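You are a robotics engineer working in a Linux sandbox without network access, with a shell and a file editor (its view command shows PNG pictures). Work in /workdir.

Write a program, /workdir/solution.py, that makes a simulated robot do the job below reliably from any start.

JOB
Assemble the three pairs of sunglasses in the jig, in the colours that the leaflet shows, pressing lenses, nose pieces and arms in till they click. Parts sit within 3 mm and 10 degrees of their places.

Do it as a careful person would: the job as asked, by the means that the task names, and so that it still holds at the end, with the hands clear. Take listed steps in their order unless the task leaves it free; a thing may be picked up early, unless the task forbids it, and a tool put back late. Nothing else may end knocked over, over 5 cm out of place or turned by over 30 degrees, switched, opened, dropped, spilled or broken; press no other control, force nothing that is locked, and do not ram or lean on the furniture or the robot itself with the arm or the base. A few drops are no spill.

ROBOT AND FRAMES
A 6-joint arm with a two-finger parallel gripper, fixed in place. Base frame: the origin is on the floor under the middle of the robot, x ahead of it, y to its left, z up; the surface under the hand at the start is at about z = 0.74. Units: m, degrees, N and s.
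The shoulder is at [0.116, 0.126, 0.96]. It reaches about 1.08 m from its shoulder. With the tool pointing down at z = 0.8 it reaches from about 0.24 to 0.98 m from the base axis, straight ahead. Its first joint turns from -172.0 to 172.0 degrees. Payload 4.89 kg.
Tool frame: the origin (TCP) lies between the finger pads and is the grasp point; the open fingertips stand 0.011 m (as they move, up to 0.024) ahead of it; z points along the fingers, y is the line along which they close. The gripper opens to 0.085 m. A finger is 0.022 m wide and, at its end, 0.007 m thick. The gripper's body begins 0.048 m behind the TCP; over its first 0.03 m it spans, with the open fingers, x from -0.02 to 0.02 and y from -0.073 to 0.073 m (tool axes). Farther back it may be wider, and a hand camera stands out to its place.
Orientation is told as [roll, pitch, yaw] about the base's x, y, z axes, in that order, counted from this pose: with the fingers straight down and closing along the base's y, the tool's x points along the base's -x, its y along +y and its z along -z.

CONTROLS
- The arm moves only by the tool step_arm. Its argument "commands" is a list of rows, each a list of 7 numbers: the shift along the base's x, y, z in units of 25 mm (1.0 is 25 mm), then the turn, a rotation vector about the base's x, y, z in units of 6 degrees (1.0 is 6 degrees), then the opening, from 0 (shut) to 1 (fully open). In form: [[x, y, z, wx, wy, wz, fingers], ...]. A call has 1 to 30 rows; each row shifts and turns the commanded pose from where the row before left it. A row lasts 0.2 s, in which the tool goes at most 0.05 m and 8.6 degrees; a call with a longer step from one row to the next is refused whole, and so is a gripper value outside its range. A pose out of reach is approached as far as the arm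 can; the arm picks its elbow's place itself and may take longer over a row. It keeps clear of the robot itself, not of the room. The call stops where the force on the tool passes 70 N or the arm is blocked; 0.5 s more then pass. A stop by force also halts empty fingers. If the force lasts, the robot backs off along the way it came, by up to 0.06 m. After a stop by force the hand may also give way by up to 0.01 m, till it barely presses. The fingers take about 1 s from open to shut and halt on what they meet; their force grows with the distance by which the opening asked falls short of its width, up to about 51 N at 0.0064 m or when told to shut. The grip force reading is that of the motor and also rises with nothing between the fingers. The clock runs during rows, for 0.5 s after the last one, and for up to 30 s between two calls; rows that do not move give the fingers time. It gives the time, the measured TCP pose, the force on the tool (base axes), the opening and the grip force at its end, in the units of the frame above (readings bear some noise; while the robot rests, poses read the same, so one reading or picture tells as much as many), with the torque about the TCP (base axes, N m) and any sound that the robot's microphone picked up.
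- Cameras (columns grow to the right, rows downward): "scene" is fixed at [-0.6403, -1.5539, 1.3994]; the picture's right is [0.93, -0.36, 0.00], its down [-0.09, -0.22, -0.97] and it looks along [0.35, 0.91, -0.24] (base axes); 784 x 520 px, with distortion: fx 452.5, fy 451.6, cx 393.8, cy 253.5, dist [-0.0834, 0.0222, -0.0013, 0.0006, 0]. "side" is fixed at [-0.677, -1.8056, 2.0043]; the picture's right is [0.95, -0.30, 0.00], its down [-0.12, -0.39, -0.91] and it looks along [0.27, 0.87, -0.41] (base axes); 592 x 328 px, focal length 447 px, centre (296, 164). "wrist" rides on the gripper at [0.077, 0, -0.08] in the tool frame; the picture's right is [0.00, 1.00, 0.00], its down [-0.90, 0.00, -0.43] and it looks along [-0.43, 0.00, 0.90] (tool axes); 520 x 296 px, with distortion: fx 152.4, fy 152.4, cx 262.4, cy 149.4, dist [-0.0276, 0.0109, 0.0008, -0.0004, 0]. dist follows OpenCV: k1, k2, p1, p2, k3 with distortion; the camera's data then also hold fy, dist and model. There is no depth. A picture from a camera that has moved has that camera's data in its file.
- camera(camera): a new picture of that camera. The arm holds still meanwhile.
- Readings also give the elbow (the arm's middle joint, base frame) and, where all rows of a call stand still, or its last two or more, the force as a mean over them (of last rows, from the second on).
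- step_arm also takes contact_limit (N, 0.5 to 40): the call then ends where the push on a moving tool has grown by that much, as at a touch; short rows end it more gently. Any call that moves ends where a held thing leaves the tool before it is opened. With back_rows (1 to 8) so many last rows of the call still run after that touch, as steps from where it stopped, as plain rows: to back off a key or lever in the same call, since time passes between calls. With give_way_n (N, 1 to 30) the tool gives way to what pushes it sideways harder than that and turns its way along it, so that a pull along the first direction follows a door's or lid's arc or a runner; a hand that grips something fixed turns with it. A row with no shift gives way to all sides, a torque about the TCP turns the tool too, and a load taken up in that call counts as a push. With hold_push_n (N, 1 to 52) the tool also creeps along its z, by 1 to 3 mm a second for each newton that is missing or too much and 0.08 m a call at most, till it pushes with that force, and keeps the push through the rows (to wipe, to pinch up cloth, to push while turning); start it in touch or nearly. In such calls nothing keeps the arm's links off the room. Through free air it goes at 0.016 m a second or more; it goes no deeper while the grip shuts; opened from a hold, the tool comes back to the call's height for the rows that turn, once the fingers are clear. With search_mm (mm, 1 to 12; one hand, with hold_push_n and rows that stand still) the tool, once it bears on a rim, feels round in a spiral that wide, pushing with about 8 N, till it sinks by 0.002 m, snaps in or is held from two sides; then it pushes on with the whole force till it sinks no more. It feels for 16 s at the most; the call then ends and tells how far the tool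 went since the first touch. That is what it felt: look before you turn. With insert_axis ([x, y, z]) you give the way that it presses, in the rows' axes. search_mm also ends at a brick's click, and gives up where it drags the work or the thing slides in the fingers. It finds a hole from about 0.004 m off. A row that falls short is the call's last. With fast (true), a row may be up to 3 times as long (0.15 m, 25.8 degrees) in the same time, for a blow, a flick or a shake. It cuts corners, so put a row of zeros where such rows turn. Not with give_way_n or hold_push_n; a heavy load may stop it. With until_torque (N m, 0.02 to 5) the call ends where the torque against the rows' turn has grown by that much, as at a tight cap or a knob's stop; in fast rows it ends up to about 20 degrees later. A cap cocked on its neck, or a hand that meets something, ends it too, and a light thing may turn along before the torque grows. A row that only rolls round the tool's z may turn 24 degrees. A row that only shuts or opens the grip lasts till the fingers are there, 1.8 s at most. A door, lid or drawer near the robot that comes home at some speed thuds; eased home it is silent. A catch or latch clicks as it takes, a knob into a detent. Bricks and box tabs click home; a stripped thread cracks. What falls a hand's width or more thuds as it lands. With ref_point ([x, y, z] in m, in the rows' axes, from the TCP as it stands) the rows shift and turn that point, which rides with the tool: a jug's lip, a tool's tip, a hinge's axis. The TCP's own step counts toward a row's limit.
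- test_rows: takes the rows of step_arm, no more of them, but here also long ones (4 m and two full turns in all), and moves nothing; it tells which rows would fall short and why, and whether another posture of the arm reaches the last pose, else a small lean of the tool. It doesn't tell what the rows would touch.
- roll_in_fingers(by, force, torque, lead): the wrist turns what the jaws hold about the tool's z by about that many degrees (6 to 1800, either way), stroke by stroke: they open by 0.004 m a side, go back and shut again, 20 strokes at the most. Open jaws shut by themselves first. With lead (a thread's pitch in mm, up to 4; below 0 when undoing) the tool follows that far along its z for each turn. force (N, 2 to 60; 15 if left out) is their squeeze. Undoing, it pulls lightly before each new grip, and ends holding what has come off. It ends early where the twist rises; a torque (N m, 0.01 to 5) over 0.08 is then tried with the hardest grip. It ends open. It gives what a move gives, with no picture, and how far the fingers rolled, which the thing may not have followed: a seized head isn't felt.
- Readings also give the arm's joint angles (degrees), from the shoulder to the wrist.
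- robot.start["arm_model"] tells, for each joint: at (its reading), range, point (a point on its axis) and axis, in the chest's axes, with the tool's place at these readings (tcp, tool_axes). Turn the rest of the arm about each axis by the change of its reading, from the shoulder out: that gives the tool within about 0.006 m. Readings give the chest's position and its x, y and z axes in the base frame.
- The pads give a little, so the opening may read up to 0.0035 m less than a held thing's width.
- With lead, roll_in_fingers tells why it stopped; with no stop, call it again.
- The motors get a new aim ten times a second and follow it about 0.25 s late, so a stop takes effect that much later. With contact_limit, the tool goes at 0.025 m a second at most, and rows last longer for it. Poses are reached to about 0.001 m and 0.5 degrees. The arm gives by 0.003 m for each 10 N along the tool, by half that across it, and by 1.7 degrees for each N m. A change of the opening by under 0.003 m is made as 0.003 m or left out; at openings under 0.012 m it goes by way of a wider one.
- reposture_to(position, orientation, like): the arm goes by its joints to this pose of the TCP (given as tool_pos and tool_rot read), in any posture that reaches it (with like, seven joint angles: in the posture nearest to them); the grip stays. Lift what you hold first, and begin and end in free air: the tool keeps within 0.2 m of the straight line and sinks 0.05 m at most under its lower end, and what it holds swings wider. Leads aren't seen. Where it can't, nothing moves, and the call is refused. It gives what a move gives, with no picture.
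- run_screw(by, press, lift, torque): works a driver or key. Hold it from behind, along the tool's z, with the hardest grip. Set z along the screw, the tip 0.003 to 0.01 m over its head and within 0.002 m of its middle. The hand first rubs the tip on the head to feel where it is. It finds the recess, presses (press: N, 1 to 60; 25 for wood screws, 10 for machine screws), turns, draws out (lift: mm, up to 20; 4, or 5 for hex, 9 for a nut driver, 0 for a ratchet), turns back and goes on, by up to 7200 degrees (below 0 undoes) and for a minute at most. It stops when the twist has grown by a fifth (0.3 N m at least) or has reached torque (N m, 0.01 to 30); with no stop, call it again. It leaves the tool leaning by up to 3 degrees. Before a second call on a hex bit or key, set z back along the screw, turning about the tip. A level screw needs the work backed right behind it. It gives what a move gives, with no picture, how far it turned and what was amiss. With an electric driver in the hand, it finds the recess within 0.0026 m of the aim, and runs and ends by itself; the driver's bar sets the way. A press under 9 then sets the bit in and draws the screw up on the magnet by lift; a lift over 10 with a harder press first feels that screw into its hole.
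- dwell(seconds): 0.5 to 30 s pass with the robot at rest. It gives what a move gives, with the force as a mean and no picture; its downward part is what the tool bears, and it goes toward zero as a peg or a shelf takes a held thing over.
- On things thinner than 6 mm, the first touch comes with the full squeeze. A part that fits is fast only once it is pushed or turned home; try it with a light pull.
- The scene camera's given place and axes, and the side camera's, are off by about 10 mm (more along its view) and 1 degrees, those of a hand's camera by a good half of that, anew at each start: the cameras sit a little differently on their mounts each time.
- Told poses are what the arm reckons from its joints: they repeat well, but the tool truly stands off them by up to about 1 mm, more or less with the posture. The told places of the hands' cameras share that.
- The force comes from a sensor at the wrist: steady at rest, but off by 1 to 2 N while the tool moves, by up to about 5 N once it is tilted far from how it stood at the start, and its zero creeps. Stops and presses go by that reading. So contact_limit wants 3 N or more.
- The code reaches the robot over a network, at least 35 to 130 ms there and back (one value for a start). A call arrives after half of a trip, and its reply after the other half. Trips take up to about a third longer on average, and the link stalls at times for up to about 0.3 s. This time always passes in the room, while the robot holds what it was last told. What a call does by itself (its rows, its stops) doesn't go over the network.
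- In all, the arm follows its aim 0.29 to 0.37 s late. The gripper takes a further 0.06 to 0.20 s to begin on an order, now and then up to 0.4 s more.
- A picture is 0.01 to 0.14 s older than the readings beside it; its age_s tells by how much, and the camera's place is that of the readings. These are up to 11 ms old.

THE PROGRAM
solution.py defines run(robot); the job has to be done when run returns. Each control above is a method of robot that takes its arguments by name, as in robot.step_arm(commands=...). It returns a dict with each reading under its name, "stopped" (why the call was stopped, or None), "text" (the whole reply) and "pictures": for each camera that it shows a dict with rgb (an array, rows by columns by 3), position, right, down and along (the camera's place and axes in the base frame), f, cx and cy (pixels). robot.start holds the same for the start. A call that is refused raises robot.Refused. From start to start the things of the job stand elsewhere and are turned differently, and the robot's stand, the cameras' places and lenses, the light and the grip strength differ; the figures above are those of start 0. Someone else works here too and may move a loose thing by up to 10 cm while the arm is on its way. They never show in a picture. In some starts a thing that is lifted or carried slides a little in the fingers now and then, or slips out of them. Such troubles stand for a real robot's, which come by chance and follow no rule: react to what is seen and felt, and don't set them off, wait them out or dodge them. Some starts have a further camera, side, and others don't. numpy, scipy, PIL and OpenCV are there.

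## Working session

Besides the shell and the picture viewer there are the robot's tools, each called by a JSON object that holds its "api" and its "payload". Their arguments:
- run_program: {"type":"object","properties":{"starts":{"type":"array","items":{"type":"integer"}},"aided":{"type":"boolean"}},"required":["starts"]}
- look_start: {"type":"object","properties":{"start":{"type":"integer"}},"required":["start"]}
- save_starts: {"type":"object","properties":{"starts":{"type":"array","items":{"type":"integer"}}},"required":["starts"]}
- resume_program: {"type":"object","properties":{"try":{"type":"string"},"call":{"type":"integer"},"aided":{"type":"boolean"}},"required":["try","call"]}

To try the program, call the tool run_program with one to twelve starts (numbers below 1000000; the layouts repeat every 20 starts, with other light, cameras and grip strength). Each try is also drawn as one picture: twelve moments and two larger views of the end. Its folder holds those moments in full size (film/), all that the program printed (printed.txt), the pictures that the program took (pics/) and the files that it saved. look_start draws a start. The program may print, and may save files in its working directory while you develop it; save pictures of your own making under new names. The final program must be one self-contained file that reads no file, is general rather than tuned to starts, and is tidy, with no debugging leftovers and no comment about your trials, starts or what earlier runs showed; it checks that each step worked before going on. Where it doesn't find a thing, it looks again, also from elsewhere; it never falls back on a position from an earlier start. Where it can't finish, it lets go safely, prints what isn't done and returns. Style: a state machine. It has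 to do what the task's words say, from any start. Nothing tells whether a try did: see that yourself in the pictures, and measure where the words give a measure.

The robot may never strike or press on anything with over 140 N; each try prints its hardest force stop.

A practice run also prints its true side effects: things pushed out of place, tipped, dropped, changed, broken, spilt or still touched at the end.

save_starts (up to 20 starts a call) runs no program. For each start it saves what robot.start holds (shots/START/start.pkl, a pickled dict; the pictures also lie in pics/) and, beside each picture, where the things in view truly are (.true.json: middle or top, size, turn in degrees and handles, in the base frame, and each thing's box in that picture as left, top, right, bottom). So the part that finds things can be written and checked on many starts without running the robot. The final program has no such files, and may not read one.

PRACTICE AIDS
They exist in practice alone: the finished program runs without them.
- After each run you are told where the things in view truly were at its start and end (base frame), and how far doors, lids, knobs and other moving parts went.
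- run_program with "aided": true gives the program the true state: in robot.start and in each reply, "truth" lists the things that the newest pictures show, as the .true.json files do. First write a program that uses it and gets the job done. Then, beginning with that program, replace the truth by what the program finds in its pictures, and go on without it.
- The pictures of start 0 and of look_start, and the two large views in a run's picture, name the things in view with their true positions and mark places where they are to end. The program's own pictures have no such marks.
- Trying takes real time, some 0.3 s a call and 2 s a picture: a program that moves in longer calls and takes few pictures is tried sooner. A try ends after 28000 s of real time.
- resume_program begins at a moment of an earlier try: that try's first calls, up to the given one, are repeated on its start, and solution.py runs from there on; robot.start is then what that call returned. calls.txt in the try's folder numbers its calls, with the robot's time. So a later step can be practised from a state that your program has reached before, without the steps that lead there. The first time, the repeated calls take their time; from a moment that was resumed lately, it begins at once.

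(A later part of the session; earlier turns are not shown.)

{"api": "run_program", "payload": {"starts": [400,401,402,403,404,405,406,407,408,409,410,414]}}

```text
start 400: the program ran to its end; ended at 1494 s after 918 calls; force stops 0; side effects: none; picture: runs/072_start400/film.png
truly, at the start (base frame, m): black frame middle [0.517, 0.097, 0.747], turned -91.0 degrees; red frame middle [0.656, 0.114, 0.747], turned 25.0 degrees; white frame middle [0.851, 0.084, 0.747], turned 99.0 degrees; green lens middle [0.647, -0.308, 0.749], turned -90.0 degrees; green lens middle [0.702, -0.392, 0.763], turned -93.0 degrees; brown lens middle [0.616, -0.396, 0.763], turned -97.0 degrees; brown lens middle [0.785, -0.322, 0.763], turned -90.0 degrees; blue lens middle [0.708, -0.315, 0.763], turned -98.0 degrees; blue lens middle [0.789, -0.388, 0.763], turned -88.0 degrees; nose piece middle [0.629, 0.316, 0.745], turned 172.0 degrees; nose piece middle [0.61, 0.367, 0.745], turned -48.0 degrees; black arm middle [0.76, -0.511, 0.814], turned 0.0 degrees; black arm middle [0.64, -0.511, 0.814], turned 0.0 degrees; red arm middle [0.6, -0.511, 0.814], turned 0.0 degrees; red arm middle [0.72, -0.511, 0.814], turned 0.0 degrees; white arm middle [0.68, -0.511, 0.814], turned 0.0 degrees
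truly, at the end (base frame, m): black frame middle [0.79, -0.12, 0.757], turned -90.0 degrees; red frame middle [0.704, -0.119, 0.757], turned -90.0 degrees; white frame middle [0.62, -0.119, 0.757], turned -91.0 degrees; green lens middle [0.79, -0.154, 0.754], turned -89.0 degrees; green lens middle [0.79, -0.086, 0.754], turned -89.0 degrees; brown lens middle [0.704, -0.085, 0.754], turned -87.0 degrees; brown lens middle [0.705, -0.153, 0.754], turned -92.0 degrees; blue lens middle [0.619, -0.153, 0.754], turned -91.0 degrees; blue lens middle [0.62, -0.085, 0.754], turned -90.0 degrees; nose piece middle [0.623, -0.119, 0.76], turned -91.0 degrees; nose piece middle [0.707, -0.12, 0.76], turned -89.0 degrees; nose piece middle [0.793, -0.12, 0.76], turned -91.0 degrees; black arm middle [0.79, -0.187, 0.823], turned -90.0 degrees; black arm middle [0.79, -0.053, 0.823], turned -89.0 degrees; red arm middle [0.704, -0.053, 0.823], turned -90.0 degrees; red arm middle [0.705, -0.186, 0.823], turned -89.0 degrees
green lens of pair 3: it can't be set down
All three pairs are assembled.

start 401: the program ran to its end; ended at 1776 s after 1113 calls; force stops 2, the hardest at 70 N; side effects: none; picture: runs/072_start401/film.png
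truly, at the start (base frame, m): black frame middle [0.696, 0.134, 0.747], turned -93.0 degrees; red frame middle [0.588, 0.257, 0.747], turned 52.0 degrees; white frame middle [0.924, 0.1, 0.747], turned 21.0 degrees; green lens middle [0.665, -0.273, 0.763], turned -90.0 degrees; green lens middle [0.75, -0.338, 0.763], turned -90.0 degrees; brown lens middle [0.658, -0.349, 0.763], turned -89.0 degrees; brown lens middle [0.83, -0.26, 0.762], turned -91.0 degrees; blue lens middle [0.75, -0.273, 0.763], turned -90.0 degrees; blue lens middle [0.835, -0.344, 0.763], turned -96.0 degrees; nose piece middle [0.78, 0.107, 0.745], turned -4.0 degrees; nose piece middle [0.577, 0.113, 0.745], turned 56.0 degrees; nose piece middle [0.794, 0.272, 0.745], turned 122.0 degrees; black arm middle [0.81, -0.461, 0.814], turned 0.0 degrees; black arm middle [0.69, -0.461, 0.814], turned 0.0 degrees; red arm middle [0.65, -0.461, 0.814], turned 0.0 degrees; red arm middle [0.77, -0.461, 0.814], turned 0.0 degrees
truly, at the end (base frame, m): black frame middle [0.839, -0.071, 0.757], turned -90.0 degrees; red frame middle [0.755, -0.07, 0.757], turned -90.0 degrees; white frame middle [0.67, -0.07, 0.757], turned -91.0 degrees; green lens middle [0.839, -0.105, 0.754], turned -90.0 degrees; green lens middle [0.839, -0.037, 0.754], turned -89.0 degrees; brown lens middle [0.755, -0.104, 0.754], turned -92.0 degrees; brown lens middle [0.755, -0.036, 0.754], turned -90.0 degrees; blue lens middle [0.669, -0.104, 0.754], turned -90.0 degrees; blue lens middle [0.671, -0.036, 0.754], turned -92.0 degrees; nose piece middle [0.842, -0.071, 0.76], turned -90.0 degrees; nose piece middle [0.673, -0.07, 0.76], turned -90.0 degrees; nose piece middle [0.758, -0.07, 0.76], turned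 -89.0 degrees; black arm middle [0.839, -0.137, 0.823], turned -90.0 degrees; black arm middle [0.839, -0.004, 0.823], turned -89.0 degrees; red arm middle [0.755, -0.003, 0.823], turned -89.0 degrees; red arm middle [0.755, -0.137, 0.823], turned -90.0 degrees
black arm of pair 3: it didn't click
black arm of pair 3: it didn't click
black arm of pair 3: it is no longer where it was
black arm of pair 3: there is no room to grip it
All three pairs are assembled.

start 402: the program ran to its end; ended at 1459 s after 928 calls; force stops 1, the hardest at 70 N; side effects: none; picture: runs/072_start402/film.png
truly, at the start (base frame, m): black frame middle [0.628, 0.308, 0.747], turned 70.0 degrees; red frame middle [0.541, 0.155, 0.747], turned -34.0 degrees; white frame middle [0.984, 0.244, 0.747], turned -95.0 degrees; green lens middle [0.609, -0.26, 0.762], turned -94.0 degrees; green lens middle [0.7, -0.337, 0.763], turned -90.0 degrees; brown lens middle [0.615, -0.327, 0.763], turned -85.0 degrees; brown lens middle [0.783, -0.26, 0.763], turned -86.0 degrees; blue lens middle [0.691, -0.264, 0.763], turned -98.0 degrees; blue lens middle [0.781, -0.34, 0.763], turned -93.0 degrees; nose piece middle [0.549, 0.062, 0.745], turned 158.0 degrees; nose piece middle [0.644, 0.138, 0.745], turned -162.0 degrees; black arm middle [0.76, -0.461, 0.814], turned 0.0 degrees; black arm middle [0.64, -0.461, 0.814], turned 0.0 degrees; red arm middle [0.6, -0.461, 0.814], turned 0.0 degrees; red arm middle [0.72, -0.461, 0.814], turned 0.0 degrees; white arm middle [0.68, -0.461, 0.814], turned 0.0 degrees
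truly, at the end (base frame, m): black frame middle [0.79, -0.071, 0.757], turned -90.0 degrees; red frame middle [0.704, -0.071, 0.757], turned -90.0 degrees; white frame middle [0.62, -0.071, 0.757], turned -89.0 degrees; green lens middle [0.79, -0.105, 0.754], turned -89.0 degrees; green lens middle [0.79, -0.037, 0.754], turned -89.0 degrees; brown lens middle [0.704, -0.037, 0.754], turned -90.0 degrees; brown lens middle [0.704, -0.105, 0.754], turned -92.0 degrees; blue lens middle [0.62, -0.105, 0.754], turned -89.0 degrees; blue lens middle [0.62, -0.037, 0.754], turned -89.0 degrees; nose piece middle [0.707, -0.071, 0.76], turned -90.0 degrees; nose piece middle [0.623, -0.071, 0.76], turned -89.0 degrees; nose piece middle [0.792, -0.071, 0.76], turned -90.0 degrees; black arm middle [0.79, -0.137, 0.823], turned -91.0 degrees; black arm middle [0.79, -0.004, 0.823], turned -89.0 degrees; red arm middle [0.705, -0.004, 0.823], turned -90.0 degrees; red arm middle [0.704, -0.137, 0.823], turned -89.0 degrees
All three pairs are assembled.

start 403: the program ran to its end; ended at 1364 s after 879 calls; force stops 0; side effects: none; picture: runs/072_start403/film.png
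truly, at the start (base frame, m): black frame middle [0.442, 0.058, 0.747], turned 83.0 degrees; red frame middle [0.472, 0.329, 0.747], turned -111.0 degrees; white frame middle [0.668, 0.241, 0.747], turned -104.0 degrees; green lens middle [0.517, -0.263, 0.763], turned -93.0 degrees; green lens middle [0.626, -0.346, 0.757], turned -85.0 degrees; brown lens middle [0.52, -0.342, 0.763], turned -79.0 degrees; brown lens middle [0.681, -0.26, 0.763], turned -86.0 degrees; blue lens middle [0.603, -0.269, 0.763], turned -82.0 degrees; blue lens middle [0.685, -0.338, 0.763], turned -90.0 degrees; nose piece middle [0.73, 0.044, 0.745], turned -27.0 degrees; nose piece middle [0.541, 0.162, 0.745], turned -157.0 degrees; nose piece middle [0.599, 0.08, 0.745], turned 55.0 degrees; black arm middle [0.66, -0.461, 0.814], turned 0.0 degrees; black arm middle [0.54, -0.461, 0.814], turned 0.0 degrees; red arm middle [0.5, -0.461, 0.814], turned 0.0 degrees; red arm middle [0.62, -0.461, 0.814], turned 0.0 degrees
truly, at the end (base frame, m): black frame middle [0.69, -0.07, 0.757], turned -91.0 degrees; red frame middle [0.605, -0.071, 0.757], turned -89.0 degrees; white frame middle [0.52, -0.071, 0.757], turned -90.0 degrees; green lens middle [0.691, -0.036, 0.754], turned -93.0 degrees; green lens middle [0.689, -0.104, 0.754], turned -90.0 degrees; brown lens middle [0.604, -0.037, 0.754], turned -90.0 degrees; brown lens middle [0.606, -0.105, 0.754], turned -91.0 degrees; blue lens middle [0.52, -0.037, 0.754], turned -89.0 degrees; blue lens middle [0.52, -0.105, 0.754], turned -90.0 degrees; nose piece middle [0.693, -0.07, 0.76], turned -91.0 degrees; nose piece middle [0.523, -0.071, 0.76], turned -90.0 degrees; nose piece middle [0.608, -0.071, 0.76], turned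 -88.0 degrees; black arm middle [0.689, -0.137, 0.823], turned -91.0 degrees; black arm middle [0.691, -0.004, 0.823], turned -90.0 degrees; red arm middle [0.604, -0.004, 0.823], turned -89.0 degrees; red arm middle [0.606, -0.138, 0.823], turned -89.0 degrees
All three pairs are assembled.

start 404: the program ran to its end; ended at 1358 s after 874 calls; force stops 0; side effects: none; picture: runs/072_start404/film.png
truly, at the start (base frame, m): black frame middle [0.597, 0.202, 0.747], turned -89.0 degrees; red frame middle [0.503, 0.425, 0.747], turned -90.0 degrees; white frame middle [0.677, 0.093, 0.747], turned -87.0 degrees; green lens middle [0.544, -0.268, 0.756], turned -95.0 degrees; green lens middle [0.6, -0.338, 0.763], turned -90.0 degrees; brown lens middle [0.512, -0.337, 0.763], turned -84.0 degrees; brown lens middle [0.69, -0.265, 0.763], turned -92.0 degrees; blue lens middle [0.603, -0.264, 0.763], turned -83.0 degrees; blue lens middle [0.69, -0.344, 0.763], turned -86.0 degrees; nose piece middle [0.411, -0.048, 0.745], turned -59.0 degrees; nose piece middle [0.412, 0.281, 0.745], turned -100.0 degrees; nose piece middle [0.493, 0.228, 0.745], turned 33.0 degrees; black arm middle [0.66, -0.461, 0.814], turned 0.0 degrees; black arm middle [0.54, -0.461, 0.814], turned 0.0 degrees; red arm middle [0.5, -0.461, 0.814], turned 0.0 degrees; red arm middle [0.62, -0.461, 0.814], turned 0.0 degrees
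truly, at the end (base frame, m): black frame middle [0.689, -0.071, 0.757], turned -90.0 degrees; red frame middle [0.604, -0.071, 0.757], turned -90.0 degrees; white frame middle [0.52, -0.07, 0.757], turned -90.0 degrees; green lens middle [0.689, -0.105, 0.754], turned -89.0 degrees; green lens middle [0.689, -0.037, 0.754], turned -88.0 degrees; brown lens middle [0.605, -0.105, 0.754], turned -91.0 degrees; brown lens middle [0.604, -0.037, 0.754], turned -90.0 degrees; blue lens middle [0.52, -0.104, 0.754], turned -92.0 degrees; blue lens middle [0.52, -0.036, 0.754], turned -88.0 degrees; nose piece middle [0.607, -0.071, 0.76], turned -90.0 degrees; nose piece middle [0.692, -0.071, 0.76], turned -90.0 degrees; nose piece middle [0.523, -0.07, 0.76], turned -89.0 degrees; black arm middle [0.689, -0.138, 0.823], turned -89.0 degrees; black arm middle [0.689, -0.004, 0.823], turned -90.0 degrees; red arm middle [0.604, -0.004, 0.823], turned -89.0 degrees; red arm middle [0.605, -0.138, 0.823], turned -89.0 degrees
All three pairs are assembled.

start 405: the program ran to its end; ended at 1329 s after 862 calls; force stops 0; side effects: none; picture: runs/072_start405/film.png
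truly, at the start (base frame, m): black frame middle [0.683, 0.015, 0.747], turned 19.0 degrees; red frame middle [0.518, 0.094, 0.747], turned -84.0 degrees; white frame middle [0.663, 0.339, 0.747], turned -137.0 degrees; green lens middle [0.612, -0.321, 0.763], turned -92.0 degrees; green lens middle [0.705, -0.395, 0.763], turned -86.0 degrees; brown lens middle [0.647, -0.395, 0.749], turned -98.0 degrees; brown lens middle [0.792, -0.311, 0.762], turned -82.0 degrees; blue lens middle [0.696, -0.314, 0.763], turned -87.0 degrees; blue lens middle [0.781, -0.392, 0.763], turned -98.0 degrees; nose piece middle [0.725, 0.183, 0.745], turned -45.0 degrees; nose piece middle [0.714, 0.137, 0.745], turned -130.0 degrees; nose piece middle [0.821, -0.001, 0.745], turned -43.0 degrees; black arm middle [0.76, -0.511, 0.814], turned 0.0 degrees; black arm middle [0.64, -0.511, 0.814], turned 0.0 degrees; red arm middle [0.6, -0.511, 0.814], turned 0.0 degrees; red arm middle [0.72, -0.511, 0.814], turned 0.0 degrees
truly, at the end (base frame, m): black frame middle [0.789, -0.121, 0.757], turned -90.0 degrees; red frame middle [0.705, -0.121, 0.757], turned -89.0 degrees; white frame middle [0.619, -0.121, 0.757], turned -90.0 degrees; green lens middle [0.789, -0.155, 0.754], turned -91.0 degrees; green lens middle [0.789, -0.087, 0.754], turned -90.0 degrees; brown lens middle [0.704, -0.087, 0.754], turned -88.0 degrees; brown lens middle [0.705, -0.155, 0.754], turned -92.0 degrees; blue lens middle [0.619, -0.155, 0.754], turned -89.0 degrees; blue lens middle [0.619, -0.087, 0.754], turned -89.0 degrees; nose piece middle [0.708, -0.121, 0.76], turned -89.0 degrees; nose piece middle [0.622, -0.121, 0.76], turned -89.0 degrees; nose piece middle [0.792, -0.121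, 0.76], turned -89.0 degrees; black arm middle [0.789, -0.188, 0.823], turned -89.0 degrees; black arm middle [0.789, -0.054, 0.823], turned -89.0 degrees; red arm middle [0.704, -0.054, 0.823], turned -89.0 degrees; red arm middle [0.705, -0.188, 0.823], turned -88.0 degrees
All three pairs are assembled.

start 406: the program ran to its end; ended at 1809 s after 1178 calls; force stops 0; side effects: none; picture: runs/072_start406/film.png
truly, at the start (base frame, m): black frame middle [0.655, 0.101, 0.747], turned -124.0 degrees; red frame middle [0.511, 0.16, 0.747], turned 112.0 degrees; white frame middle [0.719, 0.293, 0.747], turned 77.0 degrees; green lens middle [0.543, -0.314, 0.756], turned -85.0 degrees; green lens middle [0.607, -0.399, 0.763], turned -100.0 degrees; brown lens middle [0.515, -0.388, 0.763], turned -90.0 degrees; brown lens middle [0.685, -0.313, 0.763], turned -98.0 degrees; blue lens middle [0.6, -0.323, 0.763], turned -90.0 degrees; blue lens middle [0.686, -0.391, 0.763], turned -87.0 degrees; nose piece middle [0.561, 0.358, 0.745], turned 18.0 degrees; nose piece middle [0.65, 0.263, 0.745], turned -170.0 degrees; nose piece middle [0.581, 0.268, 0.745], turned 55.0 degrees; black arm middle [0.66, -0.511, 0.814], turned 0.0 degrees; black arm middle [0.54, -0.511, 0.814], turned 0.0 degrees; red arm middle [0.5, -0.511, 0.814], turned 0.0 degrees; red arm middle [0.62, -0.511, 0.814], turned 0.0 degrees
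truly, at the end (base frame, m): black frame middle [0.69, -0.12, 0.757], turned -90.0 degrees; red frame middle [0.604, -0.121, 0.757], turned -90.0 degrees; white frame middle [0.52, -0.12, 0.757], turned -89.0 degrees; green lens middle [0.69, -0.086, 0.754], turned -90.0 degrees; green lens middle [0.69, -0.154, 0.754], turned -90.0 degrees; brown lens middle [0.604, -0.155, 0.754], turned -88.0 degrees; brown lens middle [0.604, -0.087, 0.754], turned -91.0 degrees; blue lens middle [0.521, -0.154, 0.754], turned -89.0 degrees; blue lens middle [0.52, -0.086, 0.754], turned -89.0 degrees; nose piece middle [0.523, -0.12, 0.76], turned -89.0 degrees; nose piece middle [0.607, -0.121, 0.76], turned -88.0 degrees; nose piece middle [0.693, -0.12, 0.76], turned -90.0 degrees; black arm middle [0.69, -0.187, 0.823], turned -90.0 degrees; black arm middle [0.691, -0.054, 0.823], turned -90.0 degrees; red arm middle [0.604, -0.054, 0.823], turned -90.0 degrees; red arm middle [0.604, -0.188, 0.823], turned -90.0 degrees
red frame of pair 2: a move was stopped: stopped in row 14: the held thing left the tool; the commanded pose is now the measured one
green lens of pair 3: a move was stopped: stopped in row 6: the held thing left the tool; the commanded pose is now the measured one
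black arm of pair 3: a move was stopped: stopped in row 13: the held thing left the tool; the commanded pose is now the measured one
white arm of pair 1: a move was stopped: stopped in row 7: the held thing left the tool; the commanded pose is now the measured one
white arm of pair 1: the fingers missed it
white arm of pair 1: the fingers missed it
All three pairs are assembled.

start 407: the program ran to its end; ended at 1696 s after 1039 calls; force stops 0; side effects: none; picture: runs/072_start407/film.png
truly, at the start (base frame, m): black frame middle [0.877, -0.033, 0.747], turned -101.0 degrees; red frame middle [0.572, 0.501, 0.747], turned -176.0 degrees; white frame middle [0.834, 0.216, 0.747], turned -9.0 degrees; green lens middle [0.596, -0.21, 0.749], turned -92.0 degrees; green lens middle [0.649, -0.293, 0.763], turned -102.0 degrees; brown lens middle [0.572, -0.282, 0.763], turned -106.0 degrees; brown lens middle [0.713, -0.215, 0.758], turned -90.0 degrees; blue lens middle [0.65, -0.223, 0.763], turned -90.0 degrees; blue lens middle [0.735, -0.288, 0.763], turned -90.0 degrees; nose piece middle [0.644, 0.143, 0.745], turned 55.0 degrees; nose piece middle [0.558, 0.246, 0.745], turned -16.0 degrees; nose piece middle [0.756, 0.32, 0.745], turned 56.0 degrees; black arm middle [0.71, -0.411, 0.814], turned 0.0 degrees; black arm middle [0.59, -0.411, 0.814], turned 0.0 degrees; red arm middle [0.55, -0.411, 0.814], turned 0.0 degrees; red arm middle [0.67, -0.411, 0.814], turned 0.0 degrees
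truly, at the end (base frame, m): black frame middle [0.74, -0.021, 0.757], turned -90.0 degrees; red frame middle [0.655, -0.021, 0.757], turned -90.0 degrees; white frame middle [0.57, -0.021, 0.757], turned -89.0 degrees; green lens middle [0.74, 0.013, 0.754], turned -89.0 degrees; green lens middle [0.74, -0.055, 0.754], turned -90.0 degrees; brown lens middle [0.655, 0.013, 0.754], turned -89.0 degrees; brown lens middle [0.654, -0.055, 0.754], turned -89.0 degrees; blue lens middle [0.571, -0.055, 0.754], turned -87.0 degrees; blue lens middle [0.569, 0.013, 0.754], turned -86.0 degrees; nose piece middle [0.743, -0.021, 0.76], turned -89.0 degrees; nose piece middle [0.657, -0.021, 0.76], turned -90.0 degrees; nose piece middle [0.573, -0.021, 0.76], turned -88.0 degrees; black arm middle [0.741, -0.088, 0.823], turned -90.0 degrees; black arm middle [0.74, 0.046, 0.823], turned -89.0 degrees; red arm middle [0.655, 0.046, 0.823], turned -89.0 degrees; red arm middle [0.654, -0.088, 0.823], turned -90.0 degrees
white frame of pair 1: a move was stopped: stopped in row 13: the held thing left the tool; the commanded pose is now the measured one
white arm of pair 1: a move was stopped: stopped in row 12: the held thing left the tool; the commanded pose is now the measured one
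All three pairs are assembled.

start 408: the program ran to its end; ended at 1528 s after 946 calls; force stops 1, the hardest at 70 N; side effects: none; picture: runs/072_start408/film.png
truly, at the start (base frame, m): black frame middle [0.496, 0.307, 0.747], turned 87.0 degrees; red frame middle [0.438, 0.006, 0.747], turned 66.0 degrees; white frame middle [0.739, 0.17, 0.747], turned -171.0 degrees; green lens middle [0.515, -0.223, 0.763], turned -90.0 degrees; green lens middle [0.62, -0.298, 0.758], turned -93.0 degrees; brown lens middle [0.507, -0.299, 0.763], turned -90.0 degrees; brown lens middle [0.685, -0.223, 0.763], turned -90.0 degrees; blue lens middle [0.572, -0.217, 0.757], turned -81.0 degrees; blue lens middle [0.695, -0.297, 0.762], turned -97.0 degrees; nose piece middle [0.755, 0.309, 0.745], turned -171.0 degrees; nose piece middle [0.581, 0.342, 0.745], turned 77.0 degrees; nose piece middle [0.608, 0.165, 0.745], turned -176.0 degrees; black arm middle [0.66, -0.411, 0.814], turned 0.0 degrees; black arm middle [0.54, -0.411, 0.814], turned 0.0 degrees; red arm middle [0.5, -0.411, 0.814], turned 0.0 degrees; red arm middle [0.62, -0.411, 0.814], turned 0.0 degrees
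truly, at the end (base frame, m): black frame middle [0.689, -0.021, 0.757], turned -90.0 degrees; red frame middle [0.605, -0.02, 0.757], turned -91.0 degrees; white frame middle [0.52, -0.021, 0.757], turned -90.0 degrees; green lens middle [0.689, 0.013, 0.754], turned -90.0 degrees; green lens middle [0.689, -0.055, 0.754], turned -88.0 degrees; brown lens middle [0.604, -0.054, 0.754], turned -89.0 degrees; brown lens middle [0.605, 0.014, 0.754], turned -90.0 degrees; blue lens middle [0.52, 0.013, 0.754], turned -90.0 degrees; blue lens middle [0.52, -0.055, 0.754], turned -91.0 degrees; nose piece middle [0.523, -0.021, 0.76], turned -91.0 degrees; nose piece middle [0.692, -0.02, 0.76], turned -93.0 degrees; nose piece middle [0.608, -0.02, 0.76], turned -91.0 degrees; black arm middle [0.689, -0.087, 0.823], turned -90.0 degrees; black arm middle [0.689, 0.046, 0.823], turned -90.0 degrees; red arm middle [0.606, 0.046, 0.823], turned -91.0 degrees; red arm middle [0.604, -0.087, 0.823], turned -90.0 degrees
All three pairs are assembled.

start 409: the program ran to its end; ended at 1786 s after 1096 calls; force stops 0; side effects: none; picture: runs/072_start409/film.png
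truly, at the start (base frame, m): black frame middle [0.583, -0.102, 0.747], turned -106.0 degrees; red frame middle [0.757, 0.083, 0.747], turned -71.0 degrees; white frame middle [0.704, 0.304, 0.747], turned -169.0 degrees; green lens middle [0.666, -0.314, 0.763], turned -100.0 degrees; green lens middle [0.75, -0.388, 0.763], turned -90.0 degrees; brown lens middle [0.671, -0.392, 0.763], turned -84.0 degrees; brown lens middle [0.835, -0.323, 0.763], turned -90.0 degrees; blue lens middle [0.75, -0.323, 0.763], turned -90.0 degrees; blue lens middle [0.835, -0.388, 0.763], turned -90.0 degrees; nose piece middle [0.662, 0.015, 0.745], turned 64.0 degrees; nose piece middle [0.621, 0.155, 0.745], turned 158.0 degrees; nose piece middle [0.79, 0.242, 0.745], turned -77.0 degrees; black arm middle [0.81, -0.511, 0.814], turned 0.0 degrees; black arm middle [0.69, -0.511, 0.814], turned 0.0 degrees; red arm middle [0.65, -0.511, 0.814], turned 0.0 degrees; red arm middle [0.77, -0.511, 0.814], turned 0.0 degrees
truly, at the end (base frame, m): black frame middle [0.84, -0.12, 0.757], turned -90.0 degrees; red frame middle [0.755, -0.121, 0.757], turned -90.0 degrees; white frame middle [0.67, -0.119, 0.757], turned -91.0 degrees; green lens middle [0.84, -0.154, 0.754], turned -91.0 degrees; green lens middle [0.84, -0.086, 0.754], turned -89.0 degrees; brown lens middle [0.755, -0.087, 0.754], turned -88.0 degrees; brown lens middle [0.755, -0.155, 0.754], turned -88.0 degrees; blue lens middle [0.669, -0.153, 0.754], turned -90.0 degrees; blue lens middle [0.67, -0.085, 0.754], turned -89.0 degrees; nose piece middle [0.843, -0.12, 0.76], turned -89.0 degrees; nose piece middle [0.673, -0.119, 0.76], turned -91.0 degrees; nose piece middle [0.758, -0.121, 0.76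], turned -89.0 degrees; black arm middle [0.84, -0.187, 0.823], turned -90.0 degrees; black arm middle [0.84, -0.054, 0.823], turned -90.0 degrees; red arm middle [0.754, -0.054, 0.823], turned -89.0 degrees; red arm middle [0.755, -0.188, 0.823], turned -89.0 degrees
white arm of pair 1: a move was stopped: stopped in row 7: the held thing left the tool; the commanded pose is now the measured one
white arm of pair 1: there is no room to grip it
white arm of pair 1: there is no room to grip it
white arm of pair 1: there is no room to grip it
white arm of pair 1: the fingers missed it
white arm of pair 1: the fingers missed it
white arm of pair 1: the fingers missed it
All three pairs are assembled.

start 410: the program ran to its end; ended at 1395 s after 915 calls; force stops 0; side effects: none; picture: runs/072_start410/film.png
truly, at the start (base frame, m): black frame middle [0.77, 0.223, 0.747], turned -179.0 degrees; red frame middle [0.54, 0.039, 0.747], turned -150.0 degrees; white frame middle [0.714, 0.069, 0.747], turned 175.0 degrees; green lens middle [0.557, -0.364, 0.763], turned -84.0 degrees; green lens middle [0.655, -0.442, 0.763], turned -89.0 degrees; brown lens middle [0.595, -0.448, 0.749], turned -98.0 degrees; brown lens middle [0.735, -0.372, 0.763], turned -90.0 degrees; blue lens middle [0.649, -0.374, 0.763], turned -95.0 degrees; blue lens middle [0.735, -0.437, 0.763], turned -90.0 degrees; nose piece middle [0.612, 0.213, 0.745], turned -114.0 degrees; nose piece middle [0.462, 0.211, 0.745], turned -8.0 degrees; nose piece middle [0.515, 0.146, 0.745], turned 45.0 degrees; black arm middle [0.71, -0.561, 0.814], turned 0.0 degrees; black arm middle [0.59, -0.561, 0.814], turned 0.0 degrees; red arm middle [0.55, -0.561, 0.814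], turned 0.0 degrees; red arm middle [0.67, -0.561, 0.814], turned 0.0 degrees
truly, at the end (base frame, m): black frame middle [0.74, -0.171, 0.757], turned -90.0 degrees; red frame middle [0.655, -0.171, 0.757], turned -90.0 degrees; white frame middle [0.569, -0.17, 0.757], turned -90.0 degrees; green lens middle [0.74, -0.205, 0.754], turned -91.0 degrees; green lens middle [0.74, -0.137, 0.754], turned -88.0 degrees; brown lens middle [0.655, -0.137, 0.754], turned -90.0 degrees; brown lens middle [0.655, -0.205, 0.754], turned -90.0 degrees; blue lens middle [0.57, -0.136, 0.754], turned -91.0 degrees; blue lens middle [0.569, -0.204, 0.754], turned -90.0 degrees; nose piece middle [0.572, -0.17, 0.76], turned -89.0 degrees; nose piece middle [0.658, -0.171, 0.76], turned -91.0 degrees; nose piece middle [0.743, -0.171, 0.76], turned -89.0 degrees; black arm middle [0.74, -0.238, 0.823], turned -89.0 degrees; black arm middle [0.74, -0.104, 0.823], turned -90.0 degrees; red arm middle [0.655, -0.104, 0.823], turned -90.0 degrees; red arm middle [0.655, -0.238, 0.823], turned -90.0 degrees
All three pairs are assembled.

start 414: the program ran to its end; ended at 1599 s after 1020 calls; force stops 0; side effects: none; picture: runs/072_start414/film.png
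truly, at the start (base frame, m): black frame middle [0.586, 0.478, 0.747], turned -155.0 degrees; red frame middle [0.828, 0.279, 0.747], turned -18.0 degrees; white frame middle [0.593, 0.145, 0.747], turned 76.0 degrees; green lens middle [0.615, -0.223, 0.763], turned -90.0 degrees; green lens middle [0.675, -0.299, 0.757], turned -89.0 degrees; brown lens middle [0.615, -0.288, 0.763], turned -90.0 degrees; brown lens middle [0.778, -0.214, 0.763], turned -87.0 degrees; blue lens middle [0.695, -0.223, 0.763], turned -80.0 degrees; blue lens middle [0.753, -0.297, 0.749], turned -86.0 degrees; nose piece middle [0.853, 0.085, 0.745], turned 29.0 degrees; nose piece middle [0.543, 0.362, 0.745], turned 107.0 degrees; nose piece middle [0.513, 0.072, 0.745], turned 82.0 degrees; black arm middle [0.76, -0.411, 0.814], turned 0.0 degrees; black arm middle [0.64, -0.411, 0.814], turned 0.0 degrees; red arm middle [0.6, -0.411, 0.814], turned 0.0 degrees; red arm middle [0.72, -0.411, 0.814], turned 0.0 degrees
truly, at the end (base frame, m): black frame middle [0.79, -0.021, 0.757], turned -90.0 degrees; red frame middle [0.705, -0.021, 0.757], turned -90.0 degrees; white frame middle [0.621, -0.021, 0.757], turned -90.0 degrees; green lens middle [0.79, 0.013, 0.754], turned -89.0 degrees; green lens middle [0.79, -0.055, 0.754], turned -92.0 degrees; brown lens middle [0.705, -0.055, 0.754], turned -90.0 degrees; brown lens middle [0.705, 0.013, 0.754], turned -87.0 degrees; blue lens middle [0.621, -0.055, 0.754], turned -89.0 degrees; blue lens middle [0.621, 0.013, 0.754], turned -88.0 degrees; nose piece middle [0.793, -0.021, 0.76], turned -89.0 degrees; nose piece middle [0.708, -0.021, 0.76], turned -91.0 degrees; nose piece middle [0.623, -0.021, 0.76],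 turned -91.0 degrees; black arm middle [0.79, -0.088, 0.823], turned -89.0 degrees; black arm middle [0.79, 0.046, 0.823], turned -89.0 degrees; red arm middle [0.705, 0.046, 0.823], turned -90.0 degrees; red arm middle [0.705, -0.088, 0.823], turned -89.0 degrees
nose piece of pair 1: it doesn't lie in its seat
All three pairs are assembled.
```

```bash
cd /workdir && export OMP_NUM_THREADS=1 OPENBLAS_NUM_THREADS=1 PYTHONPATH=$PYTHONPATH:dev:. && cat dev/ends.py && python dev/ends.py '072*'
```

```text
import sys,glob,cv2,numpy as np
ims=[]
for g in sys.argv[1:]:
  for r in sorted(glob.glob('runs/'+g)):
    p=sorted(glob.glob(r+'/pics/*_wrist.png'),key=lambda s:int(s.split('/')[-1].split('_')[0]))
    import os
    k=-3 if os.path.exists(r+'/log.txt') else -2
    row=[cv2.imread(f)[20:270,130:390] for f in p[k:][:2]]
    im=cv2.resize(np.hstack(row),None,fx=1.25,fy=1.25,interpolation=cv2.INTER_CUBIC); cv2.putText(im,r[5:],(3,14),0,0.5,(0,255,255),1); ims.append(im)
while len(ims)%2: ims.append(ims[0]*0)
cv2.imwrite('v/a.png',np.vstack([np.hstack(ims[i:i+2]) for i in range(0,len(ims),2)]))
```

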